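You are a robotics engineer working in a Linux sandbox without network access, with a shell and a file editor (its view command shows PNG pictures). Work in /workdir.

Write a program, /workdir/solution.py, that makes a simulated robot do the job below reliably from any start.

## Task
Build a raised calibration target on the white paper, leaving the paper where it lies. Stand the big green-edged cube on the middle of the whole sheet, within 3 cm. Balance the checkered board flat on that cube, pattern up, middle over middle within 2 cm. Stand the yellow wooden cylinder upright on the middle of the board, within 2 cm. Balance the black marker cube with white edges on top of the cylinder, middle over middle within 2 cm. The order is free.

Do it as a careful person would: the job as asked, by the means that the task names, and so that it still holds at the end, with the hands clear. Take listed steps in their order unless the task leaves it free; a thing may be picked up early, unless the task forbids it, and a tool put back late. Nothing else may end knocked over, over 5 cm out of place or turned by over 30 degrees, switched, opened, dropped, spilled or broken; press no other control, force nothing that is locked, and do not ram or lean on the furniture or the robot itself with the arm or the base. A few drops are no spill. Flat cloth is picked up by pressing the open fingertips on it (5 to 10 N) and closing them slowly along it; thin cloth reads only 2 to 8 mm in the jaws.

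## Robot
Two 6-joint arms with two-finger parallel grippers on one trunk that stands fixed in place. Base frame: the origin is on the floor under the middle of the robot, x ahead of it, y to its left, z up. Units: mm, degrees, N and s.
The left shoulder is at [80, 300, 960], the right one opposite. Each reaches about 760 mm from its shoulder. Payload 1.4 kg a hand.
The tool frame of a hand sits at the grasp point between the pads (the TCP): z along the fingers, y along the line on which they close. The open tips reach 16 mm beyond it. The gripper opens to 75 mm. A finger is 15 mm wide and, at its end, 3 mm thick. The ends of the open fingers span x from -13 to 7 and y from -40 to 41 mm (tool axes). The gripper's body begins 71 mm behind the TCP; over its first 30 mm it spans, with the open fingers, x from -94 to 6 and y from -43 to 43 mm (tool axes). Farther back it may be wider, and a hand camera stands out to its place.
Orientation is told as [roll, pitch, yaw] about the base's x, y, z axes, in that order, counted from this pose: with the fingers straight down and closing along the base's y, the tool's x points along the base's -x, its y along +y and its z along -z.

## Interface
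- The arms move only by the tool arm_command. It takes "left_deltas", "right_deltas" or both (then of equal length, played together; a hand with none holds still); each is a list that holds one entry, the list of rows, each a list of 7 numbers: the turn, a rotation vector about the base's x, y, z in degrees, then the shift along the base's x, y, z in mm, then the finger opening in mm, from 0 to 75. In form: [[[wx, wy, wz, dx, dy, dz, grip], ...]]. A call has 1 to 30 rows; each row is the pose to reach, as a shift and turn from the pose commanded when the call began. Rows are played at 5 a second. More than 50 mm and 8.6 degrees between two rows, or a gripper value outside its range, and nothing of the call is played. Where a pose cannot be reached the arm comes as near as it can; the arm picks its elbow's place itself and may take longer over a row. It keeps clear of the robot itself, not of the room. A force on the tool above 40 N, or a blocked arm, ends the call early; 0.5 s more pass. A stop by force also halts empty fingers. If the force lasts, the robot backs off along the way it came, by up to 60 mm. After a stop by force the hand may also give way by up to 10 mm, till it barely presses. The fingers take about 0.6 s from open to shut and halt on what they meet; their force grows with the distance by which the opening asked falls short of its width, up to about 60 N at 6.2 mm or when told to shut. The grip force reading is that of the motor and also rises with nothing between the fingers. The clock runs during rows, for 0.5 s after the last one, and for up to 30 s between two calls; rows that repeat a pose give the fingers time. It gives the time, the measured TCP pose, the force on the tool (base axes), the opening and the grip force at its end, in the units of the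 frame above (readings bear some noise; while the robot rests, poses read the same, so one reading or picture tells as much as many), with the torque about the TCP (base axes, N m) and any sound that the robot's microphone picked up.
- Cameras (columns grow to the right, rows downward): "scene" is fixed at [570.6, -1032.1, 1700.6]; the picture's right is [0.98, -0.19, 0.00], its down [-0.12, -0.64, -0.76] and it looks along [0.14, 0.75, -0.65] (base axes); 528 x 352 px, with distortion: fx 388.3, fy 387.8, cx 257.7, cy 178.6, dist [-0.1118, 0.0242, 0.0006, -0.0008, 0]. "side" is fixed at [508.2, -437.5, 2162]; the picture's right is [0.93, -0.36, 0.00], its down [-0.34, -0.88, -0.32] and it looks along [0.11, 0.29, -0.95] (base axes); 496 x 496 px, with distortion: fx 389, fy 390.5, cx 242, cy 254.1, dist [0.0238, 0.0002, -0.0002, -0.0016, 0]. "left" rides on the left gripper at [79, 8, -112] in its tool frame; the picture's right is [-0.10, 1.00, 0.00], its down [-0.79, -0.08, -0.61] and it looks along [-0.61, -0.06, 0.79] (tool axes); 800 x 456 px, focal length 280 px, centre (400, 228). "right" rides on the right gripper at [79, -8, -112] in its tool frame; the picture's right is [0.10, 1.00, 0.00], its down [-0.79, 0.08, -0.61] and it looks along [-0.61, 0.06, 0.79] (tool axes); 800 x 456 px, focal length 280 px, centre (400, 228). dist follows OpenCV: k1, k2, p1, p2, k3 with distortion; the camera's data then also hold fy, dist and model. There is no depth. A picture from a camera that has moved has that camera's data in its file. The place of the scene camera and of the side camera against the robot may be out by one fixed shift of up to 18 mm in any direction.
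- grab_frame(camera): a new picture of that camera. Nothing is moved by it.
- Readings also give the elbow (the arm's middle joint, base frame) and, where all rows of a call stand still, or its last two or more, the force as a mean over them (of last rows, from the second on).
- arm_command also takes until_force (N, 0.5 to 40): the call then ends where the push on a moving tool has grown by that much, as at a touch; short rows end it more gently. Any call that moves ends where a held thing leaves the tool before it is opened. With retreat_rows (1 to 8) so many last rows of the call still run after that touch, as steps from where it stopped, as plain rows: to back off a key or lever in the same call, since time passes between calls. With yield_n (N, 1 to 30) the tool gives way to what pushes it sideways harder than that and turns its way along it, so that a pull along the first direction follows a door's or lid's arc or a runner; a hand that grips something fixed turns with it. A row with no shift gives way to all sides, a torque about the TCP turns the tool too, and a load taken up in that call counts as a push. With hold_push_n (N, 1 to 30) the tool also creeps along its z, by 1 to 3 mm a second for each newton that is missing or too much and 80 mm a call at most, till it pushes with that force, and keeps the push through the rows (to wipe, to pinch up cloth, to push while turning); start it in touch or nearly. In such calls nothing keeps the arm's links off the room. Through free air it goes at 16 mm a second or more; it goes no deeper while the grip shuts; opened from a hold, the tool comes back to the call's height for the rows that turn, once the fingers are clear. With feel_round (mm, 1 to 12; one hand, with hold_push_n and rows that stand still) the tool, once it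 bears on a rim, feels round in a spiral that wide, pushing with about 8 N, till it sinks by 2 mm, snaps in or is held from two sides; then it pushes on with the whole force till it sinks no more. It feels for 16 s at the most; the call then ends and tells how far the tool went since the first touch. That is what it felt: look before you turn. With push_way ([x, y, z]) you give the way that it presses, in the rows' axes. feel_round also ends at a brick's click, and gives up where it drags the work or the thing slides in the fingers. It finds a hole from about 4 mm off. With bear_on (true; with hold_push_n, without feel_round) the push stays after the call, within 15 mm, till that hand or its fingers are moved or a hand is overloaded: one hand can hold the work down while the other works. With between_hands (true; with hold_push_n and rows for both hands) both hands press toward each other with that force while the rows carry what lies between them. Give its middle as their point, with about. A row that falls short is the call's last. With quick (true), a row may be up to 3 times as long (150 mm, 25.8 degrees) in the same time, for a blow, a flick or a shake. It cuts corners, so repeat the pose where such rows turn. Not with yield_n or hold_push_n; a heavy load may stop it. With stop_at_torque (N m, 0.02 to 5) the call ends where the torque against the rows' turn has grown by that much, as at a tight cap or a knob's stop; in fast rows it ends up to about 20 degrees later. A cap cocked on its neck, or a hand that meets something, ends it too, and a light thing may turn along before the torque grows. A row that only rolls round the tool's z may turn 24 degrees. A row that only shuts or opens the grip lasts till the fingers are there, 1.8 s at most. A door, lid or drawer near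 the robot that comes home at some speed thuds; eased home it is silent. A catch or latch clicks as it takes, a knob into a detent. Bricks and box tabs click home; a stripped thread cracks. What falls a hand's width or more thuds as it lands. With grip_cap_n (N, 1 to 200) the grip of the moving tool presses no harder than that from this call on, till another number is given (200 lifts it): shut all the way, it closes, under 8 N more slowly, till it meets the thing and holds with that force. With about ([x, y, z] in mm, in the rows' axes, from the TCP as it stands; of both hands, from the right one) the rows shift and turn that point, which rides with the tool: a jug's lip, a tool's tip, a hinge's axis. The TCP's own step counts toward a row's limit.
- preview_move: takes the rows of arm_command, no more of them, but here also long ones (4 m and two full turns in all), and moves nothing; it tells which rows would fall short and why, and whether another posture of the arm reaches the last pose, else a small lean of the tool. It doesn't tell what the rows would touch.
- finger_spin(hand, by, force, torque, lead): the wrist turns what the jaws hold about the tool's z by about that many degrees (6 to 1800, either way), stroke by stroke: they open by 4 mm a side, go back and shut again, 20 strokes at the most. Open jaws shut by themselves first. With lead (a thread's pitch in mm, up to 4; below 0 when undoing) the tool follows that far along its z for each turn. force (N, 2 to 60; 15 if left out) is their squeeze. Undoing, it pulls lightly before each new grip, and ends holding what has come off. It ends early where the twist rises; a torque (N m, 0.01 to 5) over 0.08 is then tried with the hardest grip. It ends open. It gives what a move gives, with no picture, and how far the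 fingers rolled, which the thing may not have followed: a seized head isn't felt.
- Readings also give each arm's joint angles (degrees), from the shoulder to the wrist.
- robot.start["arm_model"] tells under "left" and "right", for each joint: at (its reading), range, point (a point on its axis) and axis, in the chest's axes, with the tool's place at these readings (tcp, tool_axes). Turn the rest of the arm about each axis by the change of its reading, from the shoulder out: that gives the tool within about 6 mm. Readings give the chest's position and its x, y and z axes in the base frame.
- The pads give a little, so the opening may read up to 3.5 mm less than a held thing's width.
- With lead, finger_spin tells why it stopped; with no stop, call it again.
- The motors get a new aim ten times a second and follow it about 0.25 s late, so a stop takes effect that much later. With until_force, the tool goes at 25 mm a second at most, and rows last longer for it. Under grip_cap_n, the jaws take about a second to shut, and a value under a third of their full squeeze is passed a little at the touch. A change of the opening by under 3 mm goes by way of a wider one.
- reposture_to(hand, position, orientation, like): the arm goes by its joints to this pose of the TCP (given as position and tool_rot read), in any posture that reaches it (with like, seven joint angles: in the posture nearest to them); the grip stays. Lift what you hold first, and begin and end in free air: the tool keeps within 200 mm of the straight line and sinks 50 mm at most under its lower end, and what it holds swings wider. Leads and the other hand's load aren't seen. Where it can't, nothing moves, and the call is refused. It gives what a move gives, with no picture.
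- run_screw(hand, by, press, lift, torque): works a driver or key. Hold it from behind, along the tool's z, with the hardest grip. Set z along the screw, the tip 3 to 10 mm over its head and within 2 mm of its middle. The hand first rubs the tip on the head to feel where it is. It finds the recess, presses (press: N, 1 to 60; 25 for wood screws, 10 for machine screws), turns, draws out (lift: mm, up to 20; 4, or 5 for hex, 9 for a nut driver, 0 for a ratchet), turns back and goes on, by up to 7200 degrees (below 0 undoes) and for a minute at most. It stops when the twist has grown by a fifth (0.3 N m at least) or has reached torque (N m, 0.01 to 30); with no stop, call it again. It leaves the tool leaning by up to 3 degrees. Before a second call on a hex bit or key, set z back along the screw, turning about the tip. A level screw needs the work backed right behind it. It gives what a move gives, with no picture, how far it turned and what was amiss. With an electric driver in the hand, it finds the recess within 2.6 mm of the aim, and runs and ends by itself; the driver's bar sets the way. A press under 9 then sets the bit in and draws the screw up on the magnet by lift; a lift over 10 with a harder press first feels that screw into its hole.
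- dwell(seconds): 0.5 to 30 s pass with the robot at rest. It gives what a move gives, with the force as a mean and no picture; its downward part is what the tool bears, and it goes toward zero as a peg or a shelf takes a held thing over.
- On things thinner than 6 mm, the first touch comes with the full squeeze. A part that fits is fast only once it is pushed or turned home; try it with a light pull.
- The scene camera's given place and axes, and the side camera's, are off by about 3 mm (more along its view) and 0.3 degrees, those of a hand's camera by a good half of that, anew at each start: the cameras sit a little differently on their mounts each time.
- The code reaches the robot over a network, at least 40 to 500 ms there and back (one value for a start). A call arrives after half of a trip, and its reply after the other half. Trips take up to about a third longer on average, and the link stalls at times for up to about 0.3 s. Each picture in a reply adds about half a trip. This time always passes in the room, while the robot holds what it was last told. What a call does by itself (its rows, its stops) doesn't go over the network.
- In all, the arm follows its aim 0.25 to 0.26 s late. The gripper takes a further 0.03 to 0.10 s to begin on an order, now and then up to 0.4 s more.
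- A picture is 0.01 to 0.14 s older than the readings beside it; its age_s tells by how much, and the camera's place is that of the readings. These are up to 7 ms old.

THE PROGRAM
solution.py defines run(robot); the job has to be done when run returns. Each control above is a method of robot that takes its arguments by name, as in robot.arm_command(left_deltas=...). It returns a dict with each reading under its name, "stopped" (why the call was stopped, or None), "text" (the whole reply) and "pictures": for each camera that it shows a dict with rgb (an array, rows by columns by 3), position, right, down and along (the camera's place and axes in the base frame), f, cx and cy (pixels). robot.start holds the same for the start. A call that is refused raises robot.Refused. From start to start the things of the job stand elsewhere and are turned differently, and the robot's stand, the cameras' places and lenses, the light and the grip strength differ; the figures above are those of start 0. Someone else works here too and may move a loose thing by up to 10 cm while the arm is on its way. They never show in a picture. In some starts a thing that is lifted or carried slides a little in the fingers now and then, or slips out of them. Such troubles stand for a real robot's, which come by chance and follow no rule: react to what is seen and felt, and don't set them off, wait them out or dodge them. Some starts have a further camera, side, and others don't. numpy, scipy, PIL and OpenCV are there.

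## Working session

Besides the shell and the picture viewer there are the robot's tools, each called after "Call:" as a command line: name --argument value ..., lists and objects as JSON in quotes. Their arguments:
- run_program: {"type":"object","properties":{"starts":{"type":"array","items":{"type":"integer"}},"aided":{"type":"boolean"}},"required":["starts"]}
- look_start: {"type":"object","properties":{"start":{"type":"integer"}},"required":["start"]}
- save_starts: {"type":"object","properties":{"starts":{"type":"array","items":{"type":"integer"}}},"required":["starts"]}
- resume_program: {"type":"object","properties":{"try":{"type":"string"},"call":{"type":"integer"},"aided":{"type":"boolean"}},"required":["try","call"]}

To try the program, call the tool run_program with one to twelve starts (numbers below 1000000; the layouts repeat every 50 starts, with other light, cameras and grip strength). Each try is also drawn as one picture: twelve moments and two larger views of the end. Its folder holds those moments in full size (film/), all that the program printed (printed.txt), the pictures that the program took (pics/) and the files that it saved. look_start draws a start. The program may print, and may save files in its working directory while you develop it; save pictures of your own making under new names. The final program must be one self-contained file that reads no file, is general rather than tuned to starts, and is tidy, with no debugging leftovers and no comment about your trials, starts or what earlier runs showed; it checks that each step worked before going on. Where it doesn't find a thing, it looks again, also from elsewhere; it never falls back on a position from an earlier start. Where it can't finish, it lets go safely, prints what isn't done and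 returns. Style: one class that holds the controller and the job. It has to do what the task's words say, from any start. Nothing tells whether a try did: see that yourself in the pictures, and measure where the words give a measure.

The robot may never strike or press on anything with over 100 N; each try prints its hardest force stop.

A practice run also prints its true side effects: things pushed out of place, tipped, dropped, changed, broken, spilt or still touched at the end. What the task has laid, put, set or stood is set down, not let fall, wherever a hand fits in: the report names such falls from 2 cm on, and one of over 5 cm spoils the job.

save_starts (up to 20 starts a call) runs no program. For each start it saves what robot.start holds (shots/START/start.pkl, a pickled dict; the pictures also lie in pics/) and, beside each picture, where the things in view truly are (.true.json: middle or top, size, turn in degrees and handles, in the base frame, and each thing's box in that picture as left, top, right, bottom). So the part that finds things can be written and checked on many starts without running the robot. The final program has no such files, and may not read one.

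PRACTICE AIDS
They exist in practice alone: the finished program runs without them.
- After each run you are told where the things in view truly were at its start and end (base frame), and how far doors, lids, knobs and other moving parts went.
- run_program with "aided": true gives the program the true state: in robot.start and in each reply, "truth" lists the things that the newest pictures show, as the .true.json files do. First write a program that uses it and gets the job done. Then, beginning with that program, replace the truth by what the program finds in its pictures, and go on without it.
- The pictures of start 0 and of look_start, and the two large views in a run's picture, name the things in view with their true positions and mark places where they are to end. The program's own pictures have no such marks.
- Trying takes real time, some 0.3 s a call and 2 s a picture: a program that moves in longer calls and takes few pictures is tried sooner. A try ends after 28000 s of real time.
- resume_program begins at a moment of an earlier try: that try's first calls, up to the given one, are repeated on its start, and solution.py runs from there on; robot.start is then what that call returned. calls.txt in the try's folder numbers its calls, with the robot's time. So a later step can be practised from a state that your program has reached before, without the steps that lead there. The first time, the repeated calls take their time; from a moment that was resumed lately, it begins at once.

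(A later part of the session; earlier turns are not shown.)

```bash
cd /workdir; cp dev/final_043.py solution.py; cat dev/p1_geometry.py dev/p2_vision.py
```

```text
"""Builds a raised calibration target on the paper: green cube, board, cylinder, marker cube.

The hand cameras fit edge models of the things. One Kalman filter joins these fits into the
things' places and into each arm's calibration. Grips and routes are chosen by searching a
kinematic and collision model. The board is too wide for the jaws, so it is first drawn over the
bench's front edge and then taken by its rim.

Units are mm and degrees. A pose is a 4 x 4 matrix in the base frame; most functions also take
stacks of poses.
"""
from itertools import product

import cv2
import numpy as np
from scipy.spatial.transform import Rotation

# ---------------------------------------------------------------- the things

BENCH_Z = 860.0
NEAREST_EDGE = 280.0
LAYERS = ("green", "board", "cylinder", "marker")
SIZE = {
    "paper": np.array([279.4, 215.9, 0.5]),
    "board": np.array([150.0, 110.0, 18.0]),
    "green": np.array([60.0, 60.0, 60.0]),
    "marker": np.array([50.0, 50.0, 50.0]),
    "cylinder": np.array([36.0, 36.0, 70.0]),
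    "blue": np.array([40.0, 40.0, 40.0]),
}
LABEL = {"paper": "paper", "board": "checkered board", "green": "green cube",
         "marker": "marker cube", "cylinder": "cylinder", "blue": "blue cube"}
WEIGHT = {"green": 1.4, "board": 2.0, "cylinder": 0.45, "marker": 1.0}  # N
SUPPORT = dict(zip(LAYERS, ("paper",) + LAYERS))
ALLOWED_OFFSET = {"green": 30.0, "board": 20.0, "cylinder": 20.0, "marker": 20.0}
WANTED_OFFSET = {"green": 22.0, "board": 11.0, "cylinder": 11.0, "marker": 11.0}

# Where a hand's camera looks first (y counts toward the hand's own side), and where it searches.
SURVEY_POINTS = [(480, 280), (620, 250), (580, 60), (470, 80)]
SEARCH_POINTS = [(x, y) for y in (0, -200, 200, -400, 400) for x in (420, 570, 720)]

# ---------------------------------------------------------------- the robot

SIDE = {"left": 1, "right": -1}
OTHER = {"left": "right", "right": "left"}
OPEN = 75.0
SHOULDER, UPPER_ARM, FOREARM, WRIST_LINK, FOREARM_BEND = 20.0, 264.0, 252.2, 73.9, 13.77
LEAST_FOLD = 10.0  # The elbow is never straightened further.
TCP_TO_WRIST = np.array([-43.6, 0.0, -166.6])
JOINT_LOW = np.array([-110.0, -80.0, 20.0, -88.0, -88.0, -118.0])
JOINT_HIGH = np.array([110.0, 118.0, 172.0, 88.0, 88.0, 118.0])
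COMPLIANCE = np.array([0.72, 0.72, 0.72, 5.7, 5.7, 5.7])  # degrees per N m
IDLE_LAG = np.array([0.2, 0.0, 0.15, 0.2, 0.28, 0.27])
LAG_PER_LEVER = np.array([0.0, 1.7, 0.85, 2.5, 2.5, 0.0])
HAND_MIDDLE = np.array([-30.0, 0.0, -100.0])
BERTH = 28.0  # The room that is left round a travelling hand.
ARM_BERTH = 100.0  # The radius of the room that is left to the other arm.
PLATFORM_MIDDLE, PLATFORM_HALF = np.array([20.0, 0.0, 835.0]), np.array([150.0, 425.0, 27.0])
FINGERS_DOWN = np.diag([-1.0, 1.0, -1.0, 1.0])

# Spheres (x, y, z, radius) in the tool frame; a finger's y counts from its inner face.
FINGER_SPHERES = np.array(
    [(x, 2.5, z, 2.5) for x in (-10.5, -3, 4.5) for z in (13.5, 0)]
    + [(x, 4, -15, 4) for x in (-15, -6, 3)] + [(x, 7, -32, 7) for x in (-30, -15, 0)]
    + [(x, 10, -48, 10) for x in (-52, -28, -3)] + [(x, 13, -62, 13) for x in (-78, -54, -30, -6)])
BODY_SPHERES = np.array(
    [(x, y, -86, 17) for x in (-79, -44, -9) for y in (-33, 0, 33)]
    + [(-44, 0, z, 32) for z in (-115, -142, -167)] + [(x, 0, -120, 7) for x in (5, 30, 55)])
CAMERA_SPHERE = {hand: (85, 8 * side, -120, 18) for hand, side in SIDE.items()}
HAND_OUTLINE = np.array([(0, 0, -15), (-45, 0, -85), (-45, 0, -160), (55, 0, -120)])
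FOREARM_SPHERES = np.array([(0, 0, z, 40) for z in (-252, -190, -126, -63, 0)])
WRIST_SPHERES = np.array([(0, 0, 35, 35), (45, 0, 0, 35)])
PARKED = {hand: np.array([40.0 * side, -10.0, 105.0, 50.0, 0.0, 0.0]) for hand, side in SIDE.items()}

# How far an arm may be from its readings: joint zeros, base pose, camera mount, joint play.
ARM_SPREAD = np.array([0.6, 0.6, 0.7, 3.0, 2.0, 3.0,
                       9.0, 3.0, 3.0, 0.4, 0.4, 0.1,
                       1.7, 1.7, 1.7, 0.2, 0.2, 0.2,
                       0.1, 0.1, 0.1, 0.15, 0.15, 0.15])
ZEROS, BASE, MOUNT, PLAY = (slice(i, i + 6) for i in (0, 6, 12, 18))

# The filter's state: the errors of both arms, then a small step of each thing's pose.
SLOT = {"left": slice(0, 24), "right": slice(24, 48),
        **{name: slice(48 + 6 * i, 54 + 6 * i) for i, name in enumerate(SIZE)}}
ANYWHERE, ANYWHERE_FLAT = [60, 60, 60, 30, 30, 30], [60, 60, 0.4, 0.25, 0.25, 30]
JOSTLE = [2, 2, 0, 0, 0, 1]  # How far a thing may be shifted when another is set on it.


# ---------------------------------------------------------------- poses and kinematics

def about(axis, degrees):
    """Turn about the axis "x", "y" or "z"."""
    angle = np.radians(np.asarray(degrees, float))
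    i, j = {"x": (1, 2), "y": (2, 0), "z": (0, 1)}[axis]
    pose = np.tile(np.eye(4), angle.shape + (1, 1))
    pose[..., i, i] = pose[..., j, j] = np.cos(angle)
    pose[..., j, i], pose[..., i, j] = np.sin(angle), -np.sin(angle)
    return pose


def shift(vector):
    vector = np.asarray(vector, float)
    pose = np.tile(np.eye(4), vector.shape[:-1] + (1, 1))
    pose[..., :3, 3] = vector
    return pose


def rise(height):
    return shift(np.multiply.outer(height, [0.0, 0.0, 1.0]))


def inverse(pose):
    return np.linalg.inv(pose)


def carry_points(pose, points):
    return points @ np.swapaxes(pose[..., :3, :3], -1, -2) + pose[..., None, :3, 3]


def nudged(pose, step):
    """The pose shifted by step[:3] and turned about its own origin by the vector step[3:]."""
    result = pose.copy()
    result[:3, 3] += step[:3]
    result[:3, :3] = cv2.Rodrigues(np.radians(step[3:]))[0] @ pose[:3, :3]
    return result


def step_between(start, end):
    """The step for which nudged(start, step) is end."""
    turn = Rotation.from_matrix(end[:3, :3] @ start[:3, :3].T).as_rotvec(degrees=True)
    return np.r_[end[:3, 3] - start[:3, 3], turn]


def distance(a, b):
    return float(np.linalg.norm(a[:3, 3] - b[:3, 3]))


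def bearing(vector):
    return np.degrees(np.arctan2(vector[..., 1], vector[..., 0]))


def tilt(pose):
    return float(np.degrees(np.arccos(np.clip(pose[2, 2], -1, 1))))


def pointing(heading, pitch, roll=0.0):
    """Tool orientation: pitch 0 is straight down, 90 is level along the heading."""
    return about("z", heading) @ about("y", -np.asarray(pitch)) @ about("z", roll) @ FINGERS_DOWN


def read_pose(reply, hand):
    turn = np.eye(4)
    turn[:3, :3] = Rotation.from_euler("xyz", reply[f"{hand}_tool_rot"], degrees=True).as_matrix()
    return shift(reply[f"{hand}_position"]) @ turn @ FINGERS_DOWN


def arm_frames(joints):
    """Poses of elbow, forearm's end, wrist and tool, seen from the arm's foot."""
    swing, shoulder, elbow, pitch, yaw, roll = np.moveaxis(joints, -1, 0)
    upper = about("z", swing) @ shift([SHOULDER, 0, 0]) @ about("y", shoulder) @ rise(UPPER_ARM)
    fore = upper @ about("y", elbow - FOREARM_BEND) @ rise(FOREARM)
    wrist = fore @ about("y", pitch + FOREARM_BEND - 180) @ rise(-WRIST_LINK)
    tool = wrist @ about("x", yaw) @ about("z", roll) @ FINGERS_DOWN @ shift(-TCP_TO_WRIST)
    return upper, fore, wrist, tool


def arm_joints(tool):
    """Joint angles for a tool pose seen from the arm's foot; too far a pose gives a stretched arm."""
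    wrist = (tool @ shift(TCP_TO_WRIST))[..., :3, 3]
    swing = bearing(wrist)
    local = about("z", -swing) @ tool @ FINGERS_DOWN
    yaw = -np.arcsin(np.clip(local[..., 1, 2], -1, 1))
    lean = np.arctan2(local[..., 0, 2], local[..., 2, 2])
    roll = np.arctan2(local[..., 1, 0], local[..., 1, 1])
    out = np.hypot(wrist[..., 0], wrist[..., 1]) - SHOULDER + WRIST_LINK * np.sin(lean)
    up = wrist[..., 2] + WRIST_LINK * np.cos(lean)
    fold = (out ** 2 + up ** 2 - UPPER_ARM ** 2 - FOREARM ** 2) / (2 * UPPER_ARM * FOREARM)
    fold = np.arccos(np.clip(fold, -1, np.cos(np.radians(LEAST_FOLD))))
    shoulder = np.arctan2(out, up) - np.arctan2(FOREARM * np.sin(fold),
                                                UPPER_ARM + FOREARM * np.cos(fold))
    elbow = fold + np.radians(FOREARM_BEND)
    angles = np.degrees([shoulder, elbow, lean + np.pi - shoulder - elbow, yaw, roll])
    return np.stack([swing, *angles], axis=-1)


def levers(joints, point):
    """By how many metres a point of the tool frame rises for a radian of each joint."""
    up, down = ((arm_frames(joints[..., None, :] + step)[-1] @ shift(point))[..., 2, 3]
                for step in (np.eye(6), -np.eye(6)))
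    return (up - down) / np.radians(2) / 1000


def joint_lag(joints):
    """How far friction lets each joint trail its command; it grows with the weight that the joint bears."""
    return IDLE_LAG + LAG_PER_LEVER * np.abs(levers(joints, HAND_MIDDLE))


def load_sag(joints, name, grip):
    """How far each joint must be sent on to bear a held thing's weight."""
    return COMPLIANCE * WEIGHT[name] * levers(joints, inverse(grip)[:3, 3])


def within_limits(joints):
    return np.clip(joints, JOINT_LOW + 1, JOINT_HIGH - 1)


def joint_path(*stops):
    """Joint angles in small steps through the stops."""
    legs = [np.linspace(a, b, int(np.abs(b - a).max() / 1.5) + 2)[1:] for a, b in zip(stops, stops[1:])]
    return np.vstack([stops[0], *legs])


def joint_margin(joints):
    """The least way that a joint has left; for the elbow, 3 mm of spare reach count as a degree."""
    fold = np.radians(joints[..., 2] - FOREARM_BEND)
    spare_reach = (UPPER_ARM + FOREARM) * (1 - np.cos(fold / 2))
    return np.minimum(np.minimum(joints - JOINT_LOW, JOINT_HIGH - joints).min(axis=-1), spare_reach / 3 - 1)


def straight_line(start, end, spacing):
    step = step_between(start, end)
    count = int(max(np.linalg.norm(step[:3]) / spacing, np.linalg.norm(step[3:]) / 4)) + 1
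    return np.array([nudged(start, step * t) for t in np.linspace(0, 1, count + 1)])


FOOT = {hand: shift([60.0, 300.0 * side, 960.0]) for hand, side in SIDE.items()}


# ---------------------------------------------------------------- shapes

CUBE_TURNS = np.array([face @ about("z", spin) for spin in (0, 90, 180, 270) for face in (
    np.eye(4), about("x", 90), about("x", -90), about("y", 90), about("y", -90), about("x", 180))])


def corners(name):
    if name != "cylinder":
        return np.array(list(product((-0.5, 0.5), repeat=3))) * SIZE[name]
    angles = np.radians(np.arange(0, 360, 10))
    return np.array([(np.cos(a), np.sin(a), end) for a in angles for end in (-1, 1)]) * SIZE[name] / 2


def skin(name):
    """Points spread over a thing's surface."""
    axes = [np.linspace(-size / 2, size / 2, int(size / 28) + 2) for size in SIZE[name]]
    points = np.array(list(product(*axes)))
    if name == "cylinder":
        points[:, :2] *= SIZE[name][0] / 2 / np.maximum(np.hypot(*points.T[:2]), 1)[:, None]
    return points


def box_distance(points, half):
    outside = np.abs(points) - half
    return np.linalg.norm(np.maximum(outside, 0), axis=-1) + np.minimum(outside.max(axis=-1), 0)


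def thing_distance(name, pose, points):
    local = (points - pose[:3, 3]) @ pose[:3, :3]
    if name == "cylinder":
        local = np.stack([np.hypot(local[..., 0], local[..., 1]), local[..., 2]], axis=-1)
        return box_distance(local, SIZE[name][1:] / 2)
    return box_distance(local, SIZE[name] / 2)


def likest(name, pose, model):
    """Of the poses in which the thing looks just the same, the one turned most like model."""
    if name == "cylinder":
        axis = pose[:3, 2] * (1 if pose[:3, 2] @ model[:3, 2] >= 0 else -1)
        turn = Rotation.align_vectors([axis], [model[:3, 2]])[0].as_rotvec(degrees=True)
        return nudged(model, np.r_[pose[:3, 3] - model[:3, 3], turn])
    turns = {"board": np.eye(4)[None], "paper": about("z", [0, 180])}.get(name, CUBE_TURNS)
    options = pose @ turns
    return options[np.argmax((options[:, :3, :3] * model[:3, :3]).sum(axis=(1, 2)))]


def standing(name, place, yaw, level):
    return shift([place[0], place[1], level + SIZE[name][2] / 2]) @ about("z", yaw)


def top_of(name, pose):
    return float(carry_points(pose, corners(name))[:, 2].max())


def bottom_of(name, pose):
    return float(carry_points(pose, corners(name))[:, 2].min())


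# ---------------------------------------------------------------- grips

RIM_DEPTH = 16.0  # So far inside the board's rim the TCP goes.
PAD_CORNERS = np.array(list(product((-9, 6), [0], (0, 14))))


def block_grips(*seats):
    """Tool poses in an upright thing's frame with the jaws closing level, and what each costs.

    A seat is the TCP's height over the middle and how far it stays short of it.
    """
    choices = list(product(seats, range(-40, 96, 4)))
    return (np.array([rise(height) @ pointing(0, pitch) @ rise(-short) for (height, short), pitch in choices]),
            np.array([0.004 * height + 0.02 * short + 0.001 * abs(pitch - 30)
                      for (height, short), pitch in choices]))


def rim_grips():
    """Tool poses in the board's frame with the jaws round its rim, and what each costs."""
    half = SIZE["board"] / 2 - [RIM_DEPTH, RIM_DEPTH, 9]
    grips, costs = [], []
    for x, y, heading, roll in product(np.linspace(-1, 1, 7), np.linspace(-1, 1, 5), range(0, 360, 15), (-90, 90)):
        grip = shift(half * [x, y, 0]) @ pointing(heading, 90, roll)
        middle = inverse(grip)[:3, 3]
        parts = np.vstack([BODY_SPHERES, CAMERA_SPHERE["left"]])
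        room = box_distance(carry_points(grip, parts[:, :3]), SIZE["board"] / 2) - parts[:, 3]
        pad = box_distance(carry_points(grip, PAD_CORNERS), SIZE["board"] / 2 + [0, 0, 50])
        if max(abs(x), abs(y)) == 1 and room.min() > 12 and pad.max() < -3 and middle[2] > 0:
            grips.append(grip)
            costs.append(0.002 * np.linalg.norm(middle) + 0.003 * abs(middle[0]))
    return np.array(grips), np.array(costs)


GRIPS = {"green": block_grips((3, 0), (13, 0), (13, 10), (15, 20)), "marker": block_grips((3, 0), (10, 0), (10, 7)),
         "cylinder": block_grips((8, 0), (20, 0), (12, 8), (22, 7), (30, 9)), "board": rim_grips()}
GRIP_WIDTH = {"green": 60.0, "board": 18.0, "cylinder": 36.0, "marker": 50.0}
APPROACH_WIDTH = {"green": OPEN, "board": 52.0, "cylinder": OPEN, "marker": OPEN}
LEAST_EASE = 0.1  # A plan that comes nearer to an obstacle or a joint's end is not carried out.
BACK_OFF, LIFT, HOVER = 60.0, 30.0, 10.0
FOOTHOLD = 16.0  # So far behind the bench's edge the overhanging board's middle stays.
HOOK_HEIGHT, HOOK_GAP, HOOK_LIFT = 5.0, 12.0, 50.0
LAST_PULL = 40.0  # With so much of the pull left, the board is looked at again.
FINGERTIP = np.array([7.0, 0.0, 16.0])
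SIGHT = np.array([-0.30, 0.0, 0.95])  # Along this the hand camera sees past the fingers.
FAST, CARRYING, SLOW, CREEPING = 40.0, 26.0, 12.0, 5.0  # mm a row


def alike_frames(name, pose):
    """The frames in which a resting cube or cylinder may be gripped with the jaws closing level."""
    pose = likest(name, pose, np.eye(4))
    if name != "cylinder":
        return pose @ about("z", range(0, 360, 90))
< truncated lines 338-374 >
...frame_edges(middle, half, spacing, outward, gap):
    """Edge samples round a rectangle: point, way to the brighter side, face normal, spacing, gap.

    The gap is how far off the edge may be searched before a like one comes.
    """
    rows = []
    for axis, side in product((0, 1), (-1, 1)):
        count = max(2, round(2 * half[1 - axis] / spacing))
        for along in (np.arange(count) + 0.5) / count * 2 - 1:
            point, way = np.array(middle, float), np.zeros(3)
            point[axis] += side * half[axis]
            point[1 - axis] += along * (half[1 - axis] - 1)
            way[axis] = side * outward
            rows.append([*point, *way, 0, 0, 1, spacing, gap])
    return np.array(rows)


def cube_print(name, squares):
    face = np.vstack([frame_edges((0, 0, SIZE[name][2] / 2), (half, half), 4, outward, gap)
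                      for half, outward, gap in squares])
    return np.vstack([np.hstack([face[:, i:i + 3] @ turn[:3, :3].T for i in (0, 3, 6)] + [face[:, 9:]])
                      for turn in CUBE_TURNS[:6]])


PRINTED = {
    "paper": ("white", frame_edges((0, 0, 0), SIZE["paper"] / 2, 8, -1, 60)),
    "board": ("grey", np.vstack([frame_edges((15 * i - 52.5, 15 * j - 24, 9), (7.5, 7.5), 7, 1, 12)
                                 for i in range(8) for j in range(5) if (i + j) % 2 == 0])),
    "green": ("grey", cube_print("green", [(16, 1, 5), (20, -1, 4.5)])),
    "marker": ("grey", cube_print("marker", [(21, 1, 6)])),
}


def picture_pose(picture):
    pose = shift(picture["position"])
    axes = np.array([picture["right"], picture["down"], picture["along"]], float).T
    pose[:3, :3] = Rotation.from_matrix(axes).as_matrix()
    return pose


def project(view, points):
    """Pixels and depths of points in the base frame."""
    local = (points - view["pose"][:3, 3]) @ view["pose"][:3, :3]
    return local[..., :2] / np.maximum(local[..., 2:], 1) * view["f"] + view["centre"], local[..., 2]


def sample(image, pixels):
    pixels = np.atleast_2d(pixels[..., 0]).astype("f4"), np.atleast_2d(pixels[..., 1]).astype("f4")
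    return cv2.remap(image, *pixels, cv2.INTER_LINEAR, borderMode=cv2.BORDER_REPLICATE)


def make_view(picture, mount, opening):
    """A hand camera's picture as channels, with a mask of what its own hand leaves free."""
    rgb = cv2.GaussianBlur(picture["rgb"].astype("f4"), (0, 0), 0.7)
    r, g, b = np.moveaxis(rgb, -1, 0)
    warm = np.maximum(r, g)
    view = {
        "f": picture["f"], "centre": np.array([picture["cx"], picture["cy"]]) - 0.5,
        "pose": mount, "mount": mount, "opening": opening,
        "rgb": rgb, "grey": 70 * np.log(rgb.mean(axis=2) + 12), "white": rgb.min(axis=2), "dark": 255 - rgb.max(axis=2),
        "pale": 120 * np.minimum((b + 8) / (warm + 8), 1),
        "green": 150 * np.maximum((g - np.maximum(r, b)) / (g + 20), -0.1),
        "blue": 150 * np.maximum((b - warm) / (b + 20), -0.1),
        "yellow": 250 * np.maximum((np.minimum(r, g) - b) / (warm + 20), 0.3),
    }
    finger = np.array([(7, 0, 17), (-13, 0, 17), (7, 4, 17), (7, 27, -58), (7, 27, -75),
                       (7, 0, -75), (-85, 0, -60)]) + [0, opening / 2, 0]
    body = np.array(list(product((-94, 7), (-60, 60), (-125, -62))))
    hidden = np.zeros(rgb.shape[:2], np.uint8)
    for part in (finger, finger * [1, -1, 1], body):
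        cv2.fillConvexPoly(hidden, cv2.convexHull(project(view, part)[0].astype(np.int32)), 1)
    hidden[[0, -1]] = hidden[:, [0, -1]] = 1
    view["free"] = 1 - cv2.dilate(hidden, np.ones((9, 9), np.uint8))
    wood = (view["free"] > 0) & (r > g * 1.15) & (g > b * 1.5) & (r > 80)
    view["wood"] = {key: float(np.median(view[key][wood])) if wood.any() else 0.0
                    for key in ("white", "dark", "pale", "yellow")}
    return view


def mask_spheres(view, middles, radii):
    """Marks what these spheres may hide as not free."""
    for pixel, depth, radius in zip(*project(view, middles), radii):
        if depth > 20:
            cv2.circle(view["free"], tuple(pixel.astype(int).tolist()), int(view["f"] * (radius + 4) / depth), 0, -1)


def in_sight(view, points, name=None):
    """Which points lie in the picture, behind neither the hand nor another thing."""
    pixels, depth = project(view, points)
    in_hand = carry_points(view["mount"] @ inverse(view["pose"]), points)
    in_jaws = box_distance(in_hand, np.array([60, view["opening"] / 2 + 2, 55])) < 0
    visible = (depth > 20) & ((sample(view["free"], pixels).reshape(depth.shape) > 0) | in_jaws)
    for other, pose in view["things"].items():
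        if other not in (name, "paper"):
            local = (points - pose[:3, 3]) @ pose[:3, :3]
            ray = (view["pose"][:3, 3] - points) @ pose[:3, :3] + 1e-9
            half = SIZE[other] / 2 + [1.5, 1.5, -2]
            near, far = np.sort([(-half - local) / ray, (half - local) / ray], axis=0)
            visible &= np.maximum(near.max(axis=-1), 0) >= np.minimum(far.min(axis=-1), 1)
    return visible


def printed_edges(view, name, pose):
    """Visible samples of the print: point, normal in the picture, and length, gap and probe in pixels."""
    table = PRINTED[name][1]
    points = carry_points(pose, table[:, :3])
    way, facing = table[:, 3:6] @ pose[:3, :3].T, table[:, 6:9] @ pose[:3, :3].T
    ray = view["pose"][:3, 3] - points
    pixels = project(view, points)[0]
    along = project(view, points + np.cross(way, facing))[0] - pixels
    length = np.linalg.norm(along, axis=1) + 1e-9
    normals = along[:, ::-1] * [1, -1] / length[:, None]
    across = (normals * (project(view, points + way)[0] - pixels)).sum(axis=1)
    gaps = np.abs(across) * table[:, 10]
    keep = ((ray * facing).sum(axis=1) > 0.12 * np.linalg.norm(ray, axis=1)) & (gaps > 2.2)
    edges = np.column_stack([points, normals * np.sign(across)[:, None], length * table[:, 9], gaps,
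                             np.minimum(gaps / 4, 3)])
    return edges[keep & in_sight(view, points, name)]


def outline_edges(view, name, pose):
    """Visible samples of the silhouette (of the board: its white top), in the same form."""
    points = carry_points(pose, corners(name)[1::2] if name == "board" else corners(name))
    pixels, depth = project(view, points)
    if depth.min() < 20:
        return np.empty((0, 8))
    hull = cv2.convexHull(pixels.astype("f4"), returnPoints=False).ravel()
    rows, probe = [], np.clip(4 * view["f"] / depth.mean(), 2.5, 9)
    for i, j in zip(hull, np.roll(hull, 1)):
        along = pixels[j] - pixels[i]
        length = np.hypot(*along) + 1e-9
        normal = np.array([along[1], -along[0]]) / length
        normal *= np.sign(normal @ (pixels.mean(axis=0) - pixels[i]))
        count = min(int(length / 5) + 1, 30)
        rows += [[*(points[i] + (points[j] - points[i]) * (k + 0.5) / count), *normal, length / count, 40, probe]
                 for k in range(count)]
    edges = np.array(rows)
    return edges[in_sight(view, edges[:, :3], name)]


def match_edges(view, channel, edges, reach):
    """How far along its normal each sample finds its edge in the picture; nan where it finds none.

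    An edge lies where the colour changes fastest. The channel has to climb across it, unless it
    is a clear silhouette. That climb is the second row of the result.
    """
    if not len(edges):
        return np.empty((2, 0))
    offsets = np.arange(-reach - 1, reach + 1.01, 0.5)
    normals, gaps, probes = edges[:, None, 3:5], edges[:, 6:7], edges[:, None, 7:]
    pixels = project(view, edges[:, :3])[0][:, None] + normals * offsets[:, None]
    colour = sample(view["rgb"], pixels)
    slope = np.linalg.norm(colour[:, 2:] - colour[:, :-2], axis=-1)
    before, here, after = slope[:, :-2], slope[:, 1:-1], slope[:, 2:]
    pixels, offsets = pixels[:, 2:-2], offsets[2:-2]
    climb = (sample(view[channel], pixels + normals * probes)
             - sample(view[channel], pixels - normals * np.minimum(probes, 3)))
    plausible = (climb > LEAST_CLIMB) | ((here > CLEAR_SLOPE) & (climb > -LEAST_CLIMB) & (channel in HUES))
    peak = (here >= before) & (here >= after) & (here > LEAST_SLOPE) & plausible & (np.abs(offsets) <= gaps)
    merit = peak * np.maximum(climb, LEAST_CLIMB) * np.sqrt(here) * np.exp(-0.5 * (offsets / reach) ** 2)
    best = np.arange(len(edges)), merit.argmax(axis=1)
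    bend = np.minimum((before - 2 * here + after)[best], -1e-3)
    found = np.where(peak[best], offsets[best[1]] + 0.25 * (before - after)[best] / bend, np.nan)
    return np.array([found, climb[best]])


def edge_sets(view, name, pose):
    """Channel and samples of a thing's edges; the set that proves the thing best comes first."""
    sets = [(PRINTED[name][0], printed_edges(view, name, pose))] if name in PRINTED else []
    if name in OUTLINE_CHANNEL:
        sets.append((OUTLINE_CHANNEL[name], outline_edges(view, name, pose)))
    return sets


def fit_pose(view, name, guess, spread, reach):
    """Fits a thing's edges to the picture, searching from `reach` pixels down to two.

    Gives the pose, its information matrix and its judgement. `spread` is the guess's covariance.
    """
    pose, prior, information = guess, np.linalg.inv(spread), np.zeros((6, 6))
    reaches = [r for r in (30, 22, 16, 12, 9, 6, 4) if r <= reach] + [3, 2, 2]
    for reach in reaches:
        sets = edge_sets(view, name, pose)
        if len(sets) == 2 and reach > 8 and len(sets[1][1]) > 10:
            sets = sets[1:]
        edges = np.vstack([edges for _, edges in sets])
        found = np.concatenate([match_edges(view, *each, reach)[0] for each in sets])
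        trust = np.concatenate([np.full(len(e), 0.1 if k else 1.0) for k, (_, e) in enumerate(sets)])
        trust *= np.minimum(edges[:, 5] / 5, 1)
        edges, trust, found = (a[np.isfinite(found)] for a in (edges, trust, found))
        if len(edges) < 8:
            return None
        pixels, depth = project(view, edges[:, :3])
        normals = edges[:, 3:5]
        outward = (normals * (pixels - view["centre"])).sum(axis=1)
        gain = np.column_stack([normals * view["f"], -outward]) / depth[:, None] @ view["pose"][:3, :3].T
        gain = np.hstack([gain, np.radians(np.cross(edges[:, :3] - pose[:3, 3], gain))])
        noise, step = max(0.6, reach / 4), np.zeros(6)
        for softness in (3, 1.5, 1):
            weight = trust / (noise ** 2 + ((found - gain @ step) / softness) ** 2)
            information = gain.T @ (gain * weight[:, None])
            step = np.linalg.solve(information + prior,
                                   gain.T @ (weight * found) + prior @ step_between(pose, guess))
        pose = nudged(pose, step)
    return {"pose": pose, "information": information, **judge_pose(view, name, pose)}


def judge_pose(view, name, pose):
    """The share of a thing's edges that the picture bears out, their length, and a merit to compare by."""
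    slack = max(1.2, 0.6 * view["f"] / distance(pose, view["pose"]))
    shares, lengths, merit = [], [], 0.0
    for k, (channel, edges) in enumerate(edge_sets(view, name, pose)):
        found, climb = match_edges(view, channel, edges, 3)
        good = edges[:, 5] * (np.abs(found) < slack + 0.8 * k) / (edges[:, 5].sum() + 1e-9)
        shares.append(good.sum())
        lengths.append(edges[:, 5].sum())
        merit += (0.5 if k else 1) * good @ (1 + np.tanh(climb / 150))
        if channel == "green" or (channel in HUES and not k):
            shares[0] *= good @ (climb > LEAST_CLIMB) > 0.3
    return {"share": shares[0], "merit": merit, "length": lengths[0]}


def convincing(fit, share):
    return fit is not None and fit["share"] >= share and fit["length"] >= 100


def best_fit(fits, share):
    return max((fit for fit in fits if convincing(fit, share)), key=lambda fit: fit["merit"], default=None)


def part_in_sight(view, name, pose):
    return in_sight(view, carry_points(pose, skin(name)), name).mean()


def vacated(view, name, pose):
    """Whether the picture, taken from near by and above the bench, shows that a thing is not at this pose."""
    if distance(pose, view["pose"]) > 300 or view["pose"][2, 3] < BENCH_Z + 25:
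        return False
    verdict = judge_pose(view, name, pose)
    return verdict["share"] < 0.15 and verdict["length"] > (150 if part_in_sight(view, name, pose) > 0.7 else 1500)


def borne_out(view, name, pose):
    """Whether the picture agrees with a pose, even if it shows too little for a fit."""
    verdict = judge_pose(view, name, pose)
    return verdict["share"] > 0.7 and verdict["length"] > 40


def blob_middles(view, name, channel, height):
    """Places at this height where the picture has a patch of about the thing's colour and size."""
    wood = view["wood"]
    level = {"white": wood["white"] * 1.3 + 55, "dark": 255 - (255 - wood["dark"]) * 0.5,
             "pale": wood["pale"] + 30, "yellow": wood["yellow"] + 28, "green": 15, "blue": 25}[channel]
    mask = ((view[channel] > level) & (view["free"] > 0)).astype(np.uint8)
    if channel != "white":
        mask = cv2.morphologyEx(mask, cv2.MORPH_CLOSE, np.ones((9, 9), np.uint8))
    mask = cv2.morphologyEx(mask, cv2.MORPH_OPEN, np.ones((3, 3), np.uint8))
    camera, places = view["pose"], []
    for contour in cv2.findContours(mask, cv2.RETR_EXTERNAL, cv2.CHAIN_APPROX_SIMPLE)[0]:
        hull = cv2.convexHull(contour)[:, 0]
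        rays = np.column_stack([(hull - view["centre"]) / view["f"], np.ones(len(hull))]) @ camera[:3, :3].T
        if cv2.contourArea(hull) < 120 or rays[:, 2].max() > -0.03 or camera[2, 3] < height + 10:
            continue
        patch = (camera[:2, 3] + rays[:, :2] * (height - camera[2, 3]) / rays[:, 2:]).astype("f4")
        place = np.r_[cv2.minAreaRect(patch)[0], height]
        whole = project(view, corners(name) + place)[0].astype("f4")
        part = cv2.contourArea(hull) / (cv2.contourArea(cv2.convexHull(whole)) + 1e-9)
        if 0.2 < part < 1.8 and 280 < place[0] < 1000 and abs(place[1]) < 650:
            places.append(place)
    return places


def find_front_edge(view):
    """The x at which the bench's top begins, or None if the picture does not show it well."""
    xs, ys = np.arange(240, 640, 0.5), np.arange(-450, 450, 6.0)
    points = np.stack(np.meshgrid(xs, ys, [BENCH_Z]), axis=-1)[:, :, 0]
    pixels, depth = project(view, points)
    usable = in_sight(view, points) & (depth < 450)
    wood = sample(view["pale"], pixels) < view["wood"]["pale"] + 11
    samples = []
    for seen, top in zip(usable, wood):
        runs = np.convolve(seen & top, np.ones(30), "valid") == 30
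        first = runs.argmax()
        if runs.any() and first >= 30 and seen[first - 30:first].all() and top[first - 30:first].mean() < 0.3:
            samples.append(xs[first])
    if len(samples) < 15:
        return None
    edge = np.median(samples)
    slant = (edge - view["pose"][0, 3]) / (view["pose"][2, 3] - BENCH_Z)
    agreed = np.mean(np.abs(samples - edge) < 3) > 0.7 and abs(slant) < 0.9
    return edge + VENEER * max(slant, 0) if agreed else None
```

```bash
cd /workdir; tail -22 dev/p1_geometry.py; head -22 dev/p2_vision.py; cat dev/p3_sense.py
```

```text
HOOK_HEIGHT, HOOK_GAP, HOOK_LIFT = 5.0, 12.0, 50.0
LAST_PULL = 40.0  # With so much of the pull left, the board is looked at again.
FINGERTIP = np.array([7.0, 0.0, 16.0])
SIGHT = np.array([-0.30, 0.0, 0.95])  # Along this the hand camera sees past the fingers.
FAST, CARRYING, SLOW, CREEPING = 40.0, 26.0, 12.0, 5.0  # mm a row


def alike_frames(name, pose):
    """The frames in which a resting cube or cylinder may be gripped with the jaws closing level."""
    pose = likest(name, pose, np.eye(4))
    if name != "cylinder":
        return pose @ about("z", range(0, 360, 90))
    if tilt(pose) < 45:
        return pose @ about("z", range(0, 360, 8))
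    return shift(pose[:3, 3]) @ np.array([about("z", bearing(pose[:3, 2]) + end) @ about("y", 90) @ about("z", spin)
                                          for end in (0, 180) for spin in (0, 180)])


def hook_pose(side, pitch, aside, gap):
    """Tool pose with the fingertips behind a side of the board, given by a frame at its foot."""
    behind = (SIZE["board"][2] - HOOK_HEIGHT) * np.tan(np.radians(pitch)) + gap
    return side @ shift([behind, aside, HOOK_HEIGHT]) @ pointing(0, pitch) @ shift(-FINGERTIP)

# ---------------------------------------------------------------- vision

# The picture channel in which a thing stands out from the bench, and those that hint at it.
OUTLINE_CHANNEL = {"board": "pale", "green": "green", "marker": "pale", "cylinder": "yellow",
                   "blue": "blue"}
BLOB_CHANNELS = {"paper": ["white"], "board": ["dark", "white"], "green": ["green"],
                 "marker": ["dark", "pale"], "cylinder": ["yellow"], "blue": ["blue"]}
HUES = set(OUTLINE_CHANNEL.values())
LEAST_SLOPE, CLEAR_SLOPE, LEAST_CLIMB = 4.0, 15.0, 12.0
VENEER = 5.0  # So far down the bench's front has the colour of its top.

# The least error of a fitted pose, and the turns from which a search sets out.
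FIT_FLOOR = {name: np.repeat(floor, 3) for name, floor in {
    "paper": (0.6, 0.3), "board": (0.4, 0.25), "green": (0.4, 0.5), "marker": (0.4, 0.5),
    "cylinder": (1.2, 2.0), "blue": (1.0, 1.5)}.items()}
RESTING_TURNS = {
    "paper": [about("z", range(0, 180, 30))], "board": [about("z", range(0, 360, 30))],
    "cylinder": [np.eye(4)[None], about("z", range(0, 180, 30)) @ about("y", 90)],
    **{name: [about("z", range(0, 90, 18))] for name in ("green", "marker", "blue")}}
# Steps that bring the board's squares onto themselves, and so can deceive a fit.
CHECKER_ALIASES = [shift([15 * i, 15 * j + 12 * flip, 0]) @ about("z", 180 * flip)


# ---------------------------------------------------------------- the controller and the job

class TowerBuilder:
    """Finds the things, keeps the arms calibrated, and stacks the four layers."""

    def __init__(self, robot):
        self.robot = robot
        self.note(robot.start)
        self.command = dict(self.measured)
        self.opening = dict.fromkeys(SIDE, OPEN)
        self.sag = {hand: np.zeros(6) for hand in SIDE}
        self.mount = {hand: inverse(self.measured[hand]) @ picture_pose(robot.start["pictures"][hand])
                      for hand in SIDE}
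        self.errors = {hand: np.zeros(len(ARM_SPREAD)) for hand in SIDE}
        self.covariance = np.diag(np.r_[ARM_SPREAD, ARM_SPREAD, np.ones(6 * len(SIZE))] ** 2)
        self.things = {}
        self.held = {}
        self.doubted = set()
        self.fallen = set()
        self.alarms = dict.fromkeys(SIZE, 0)
        self.edge = NEAREST_EDGE
        self.random = np.random.default_rng(0)
        self.unrest = 0.0
        self.relays = dict.fromkeys(LAYERS, 0)
        self.placings = dict.fromkeys(LAYERS, 0)
        self.failed_placings = 0

    # ------------------------------------------------------------ where the arms are

    def note(self, reply):
        self.reading = reply
        self.measured = {hand: read_pose(reply, hand) for hand in SIDE}

    def joints(self, hand):
        return arm_joints(inverse(FOOT[hand]) @ self.measured[hand])

    def width(self, hand):
        return self.reading[f"{hand}_gripper_width"]

    def links(self, hand, joints, errors=None):
        """True poses of elbow, forearm's end, wrist and tool at these joint readings."""
        errors = self.errors[hand] if errors is None else errors
        foot = nudged(FOOT[hand], errors[BASE])
        return [foot @ frame for frame in arm_frames(joints + errors[ZEROS] + errors[PLAY])]

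    def tool(self, hand):
        return self.links(hand, self.joints(hand))[-1]

    def camera(self, hand, joints, errors):
        return self.links(hand, joints, errors)[-1] @ nudged(self.mount[hand], errors[MOUNT])

    def joints_for(self, hand, tool):
        """The joint readings at which the tool truly has this pose."""
        errors = self.errors[hand]
        return arm_joints(inverse(nudged(FOOT[hand], errors[BASE])) @ tool) - errors[ZEROS] - errors[PLAY]

    # ------------------------------------------------------------ where the things are

    def scene(self):
        """The poses of all known things, those in a hand included."""
        return {**self.things, **{name: self.tool(hand) @ inverse(grip)
                                  for hand, (name, grip) in self.held.items()}}

    def level_under(self, name, pose):
        """The height of what a thing at this pose rests on."""
        level = BENCH_Z
        for other, lower in self.things.items():
            probe = np.r_[pose[:2, 3], lower[2, 3]]
            if other != name and lower[2, 3] < pose[2, 3] - 20 and thing_distance(other, lower, probe) < 3:
                level = max(level, top_of(other, lower))
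        return level

    def resting(self, name, pose):
        """The nearest pose in which the thing stands flat, or the cylinder lies, on what is under it."""
        pose = likest(name, pose, np.eye(4))
        if name == "cylinder" and tilt(pose) > 45:
            turn = about("z", bearing(pose[:3, 2])) @ about("y", 90)
        else:
            turn = about("z", bearing(pose[:3, 0]))
        return shift([*pose[:2, 3], self.level_under(name, pose) - bottom_of(name, turn)]) @ turn

    def forget(self, slot, spread):
        self.covariance[slot, :] = self.covariance[:, slot] = 0
        self.covariance[slot, slot] = np.diag(np.square(spread))

    def assume(self, name, pose, spread):
        self.things[name] = pose
        self.forget(SLOT[name], spread)

    def loosen(self, hand, kept, fresh):
        """Lets the joints sit anew in their play: a part of the old error is kept, and fresh variance comes in."""
        start = SLOT[hand].start
        self.errors[hand][PLAY] *= kept
        play = slice(start + PLAY.start, start + PLAY.stop)
        self.covariance[play, :] *= kept
        self.covariance[:, play] *= kept
        self.covariance[play, play] += np.diag(ARM_SPREAD[PLAY] ** 2) * fresh

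    def sensitivity(self, view, name, pose):
        """How the pose at which a thing is seen changes with the filter's state."""
        matrix = np.zeros((6, len(self.covariance)))
        matrix[:, SLOT[name]] = np.eye(6)
        matrix[:, SLOT[view["hand"]]] = -view["drift"]
        matrix[:3, SLOT[view["hand"]]] -= np.radians(
            np.cross(view["drift"][3:].T, pose[:3, 3] - view["pose"][:3, 3])).T
        return matrix

    def fuse(self, view, name, fit):
        """Kalman update with one fit; False if it does not agree with what is known."""
        pose = self.things[name]
        seen = step_between(pose, likest(name, fit["pose"], pose))
        ray = pose[:3, 3] - view["pose"][:3, 3]
        noise = np.linalg.inv(fit["information"] + np.eye(6) * 1e-4) * 2 + np.diag(FIT_FLOOR[name] ** 2)
        noise[:3, :3] += np.outer(ray, ray) * (FIT_FLOOR[name][0] * 0.01) ** 2
        matrix = self.sensitivity(view, name, pose)
        weight = np.linalg.inv(matrix @ self.covariance @ matrix.T + noise)
        if seen @ weight @ seen > 28:
            return False
        gain = self.covariance @ matrix.T @ weight
        change, keep = gain @ seen, np.eye(len(gain)) - gain @ matrix
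        self.covariance = keep @ self.covariance @ keep.T + gain @ noise @ gain.T
        for hand in SIDE:
            self.errors[hand] += change[SLOT[hand]]
        self.things = {other: nudged(pose, change[SLOT[other]]) for other, pose in self.things.items()}
        return True

    def adopt(self, view, name, fit):
        """Takes a fit as the new place of a thing: resting if that agrees, else as it is seen."""
        before = dict(self.things), self.covariance.copy()
        self.assume(name, self.resting(name, fit["pose"]), ANYWHERE_FLAT)
        for play in (0, 20):
            self.loosen(view["hand"], 1, play)
            if self.fuse(view, name, fit):
                return True
        if name != "paper" and convincing(fit, 0.9) and bottom_of(name, fit["pose"]) > BENCH_Z - 4:
            self.assume(name, fit["pose"], ANYWHERE)
            return self.fuse(view, name, fit)
        self.things, self.covariance = before
        return False

    def expected_spread(self, view, name, pose, own):
        """Covariance of the pose at which a thing should appear, given its own spread."""
        matrix = self.sensitivity(view, name, pose)
        matrix[:, SLOT[name]] = 0
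        return matrix @ self.covariance @ matrix.T + np.diag(np.square(own))

    def aliases(self, view, fit):
        """Fits of the board a square or two away from this one."""
        spread = self.expected_spread(view, "board", fit["pose"], [4, 4, 2, 2, 2, 3])
        return [fit_pose(view, "board", fit["pose"] @ step, spread, 4) for step in CHECKER_ALIASES]

    def track(self, view, name):
        """Fits a thing near the pose at which it is expected."""
        pose = self.things[name]
        spread = self.expected_spread(view, name, pose, [3, 3, 1, 1, 1, 3])
        scale = view["f"] / max(distance(pose, view["pose"]), 80)
        reach = 2.5 * scale * np.sqrt(np.diag(spread)[:3].max())
        fit = best_fit([fit_pose(view, name, pose, spread, pixels) for pixels in (4, max(reach, 9))], 0.7)
        rival = best_fit(self.aliases(view, fit), 0.95) if name == "board" and fit and fit["share"] < 0.9 else None
        return rival if rival and rival["merit"] > fit["merit"] + 0.35 else fit

    def track_held(self, view, holder):
        """Fits a thing between the pads, where it can only slide or swivel. False if it is not seen."""
        (name, grip), tool = self.held[holder], self.tool(holder)
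        pose = tool @ inverse(grip)
        if judge_pose(view, name, pose)["length"] < 50:
            return False
        axes = np.kron(np.eye(2), tool[:3, :3])
        firm = [4, 1.5, 4, 0.3, 0.3, 0.3] if holder == view["hand"] else [5, 4, 5, 1.5, 2, 1.5]
        spreads = [axes @ np.diag(np.square(firm) + [0, 0, 0, 0, swivel ** 2, 0]) @ axes.T for swivel in (0, 6)]
        best = None
        for slide in range(0, 31, 6):
            steps = {(x, 0, z, 0, 0, 0) for x, z in product(range(-slide, slide + 1, 6), repeat=2)
                     if max(abs(x), abs(z)) == slide}
            fits = [fit_pose(view, name, nudged(pose, axes @ step), spread, 9)
                    for step, spread in product(steps, spreads)]
            for fit in fits[1::2]:
                if fit:
                    fit["merit"] -= 0.15
            best = best_fit([best, *fits], 0.7)
            if slide >= 6 and convincing(best, 0.85):
                break
        if best:
            self.held[holder] = name, inverse(likest(name, best["pose"], pose)) @ tool
        return best is not None

    def search(self, view, name):
        """Fits a thing to each patch of its colour, wherever it may have come to rest."""
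        levels = [BENCH_Z] + [top_of(other, pose) for other, pose in self.things.items()
                              if other in LAYERS and name in LAYERS[LAYERS.index(other) + 1:][:2]]
        fits = []
        for level, turns, channel in product(levels, RESTING_TURNS[name], BLOB_CHANNELS[name]):
            for place in blob_middles(view, name, channel, level - bottom_of(name, turns[0])):
                if any(thing_distance(other, pose, place) < 5 for other, pose in view["things"].items()
                       if other not in (name, "paper")):
                    continue
                for guess in shift(place) @ turns:
                    spread = self.expected_spread(view, name, guess, [25, 25, 2, 2, 2, 15])
                    fits.append(fit_pose(view, name, guess, spread, 30))
        best = best_fit(fits, 0.4)
        if best and name == "board":
            fits += self.aliases(view, best)
        best = best_fit(fits, 0.8)
        return best if best and part_in_sight(view, name, best["pose"]) > 0.6 else None

    def take_view(self, hand):
        """A new picture of a hand's camera, with the way its pose depends on the arm's errors."""
        picture = self.robot.grab_frame(camera=hand)["pictures"][hand]
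        self.measured[hand] = picture_pose(picture) @ inverse(self.mount[hand])
        self.loosen(hand, 0.5, 3 if hand in self.held else 0.75)
        view = make_view(picture, self.mount[hand], self.width(hand))
        joints, errors = self.joints(hand), self.errors[hand]
        camera = self.camera(hand, joints, errors)
        view.update(hand=hand, pose=camera, drift=np.array(
            [step_between(camera, self.camera(hand, joints, errors + step)) * 10
             for step in np.eye(len(errors)) * 0.1]).T)
        mask_spheres(view, *self.spheres(OTHER[hand], self.joints(OTHER[hand]), self.width(OTHER[hand])))
        return view

    def missed(self, view, name, wanted):
        """Whether a thing for which no fit was found has to be searched for in this picture."""
        pose = self.things[name]
        return (wanted or part_in_sight(view, name, pose) > 0.7) and not borne_out(view, name, pose)

    def look(self, hand, *wanted):
        """Takes a picture and updates all that it shows. Gives the names of the things seen."""
        view = self.take_view(hand)
        joints, errors, wanted = self.joints(hand), self.errors[hand], {*wanted, *self.doubted}
        holders = {name: holder for holder, (name, _) in self.held.items()}
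        seen = set()
        for name in sorted(SIZE, key=lambda name: (name in holders, name not in self.things)):
            view["pose"], view["things"] = self.camera(hand, joints, errors), self.scene()
            known = name in self.things
            fit = self.track(view, name) if known else None
            if name in holders:
                if self.track_held(view, holders[name]):
                    seen.add(name)
            elif fit and self.fuse(view, name, fit):
                seen.add(name)
            elif fit or not known or self.missed(view, name, name in wanted):
                fit = best_fit([fit, self.search(view, name)], 0.8)
                if fit and self.adopt(view, name, fit):
                    seen.add(name)
                elif known and name not in self.doubted and self.alarms[name] < 3 \
                        and vacated(view, name, self.things[name]):
                    self.alarms[name] += 1
                    self.doubted.add(name)
        view["pose"], view["things"] = self.camera(hand, joints, errors), self.scene()
        edge = find_front_edge(view) if seen - set(holders) and "board" in view["things"] else None
        if edge is not None and ("edge" in wanted or abs(edge - self.edge) < 8):
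            self.edge = edge
            seen.add("edge")
        self.doubted -= seen
        return seen
```

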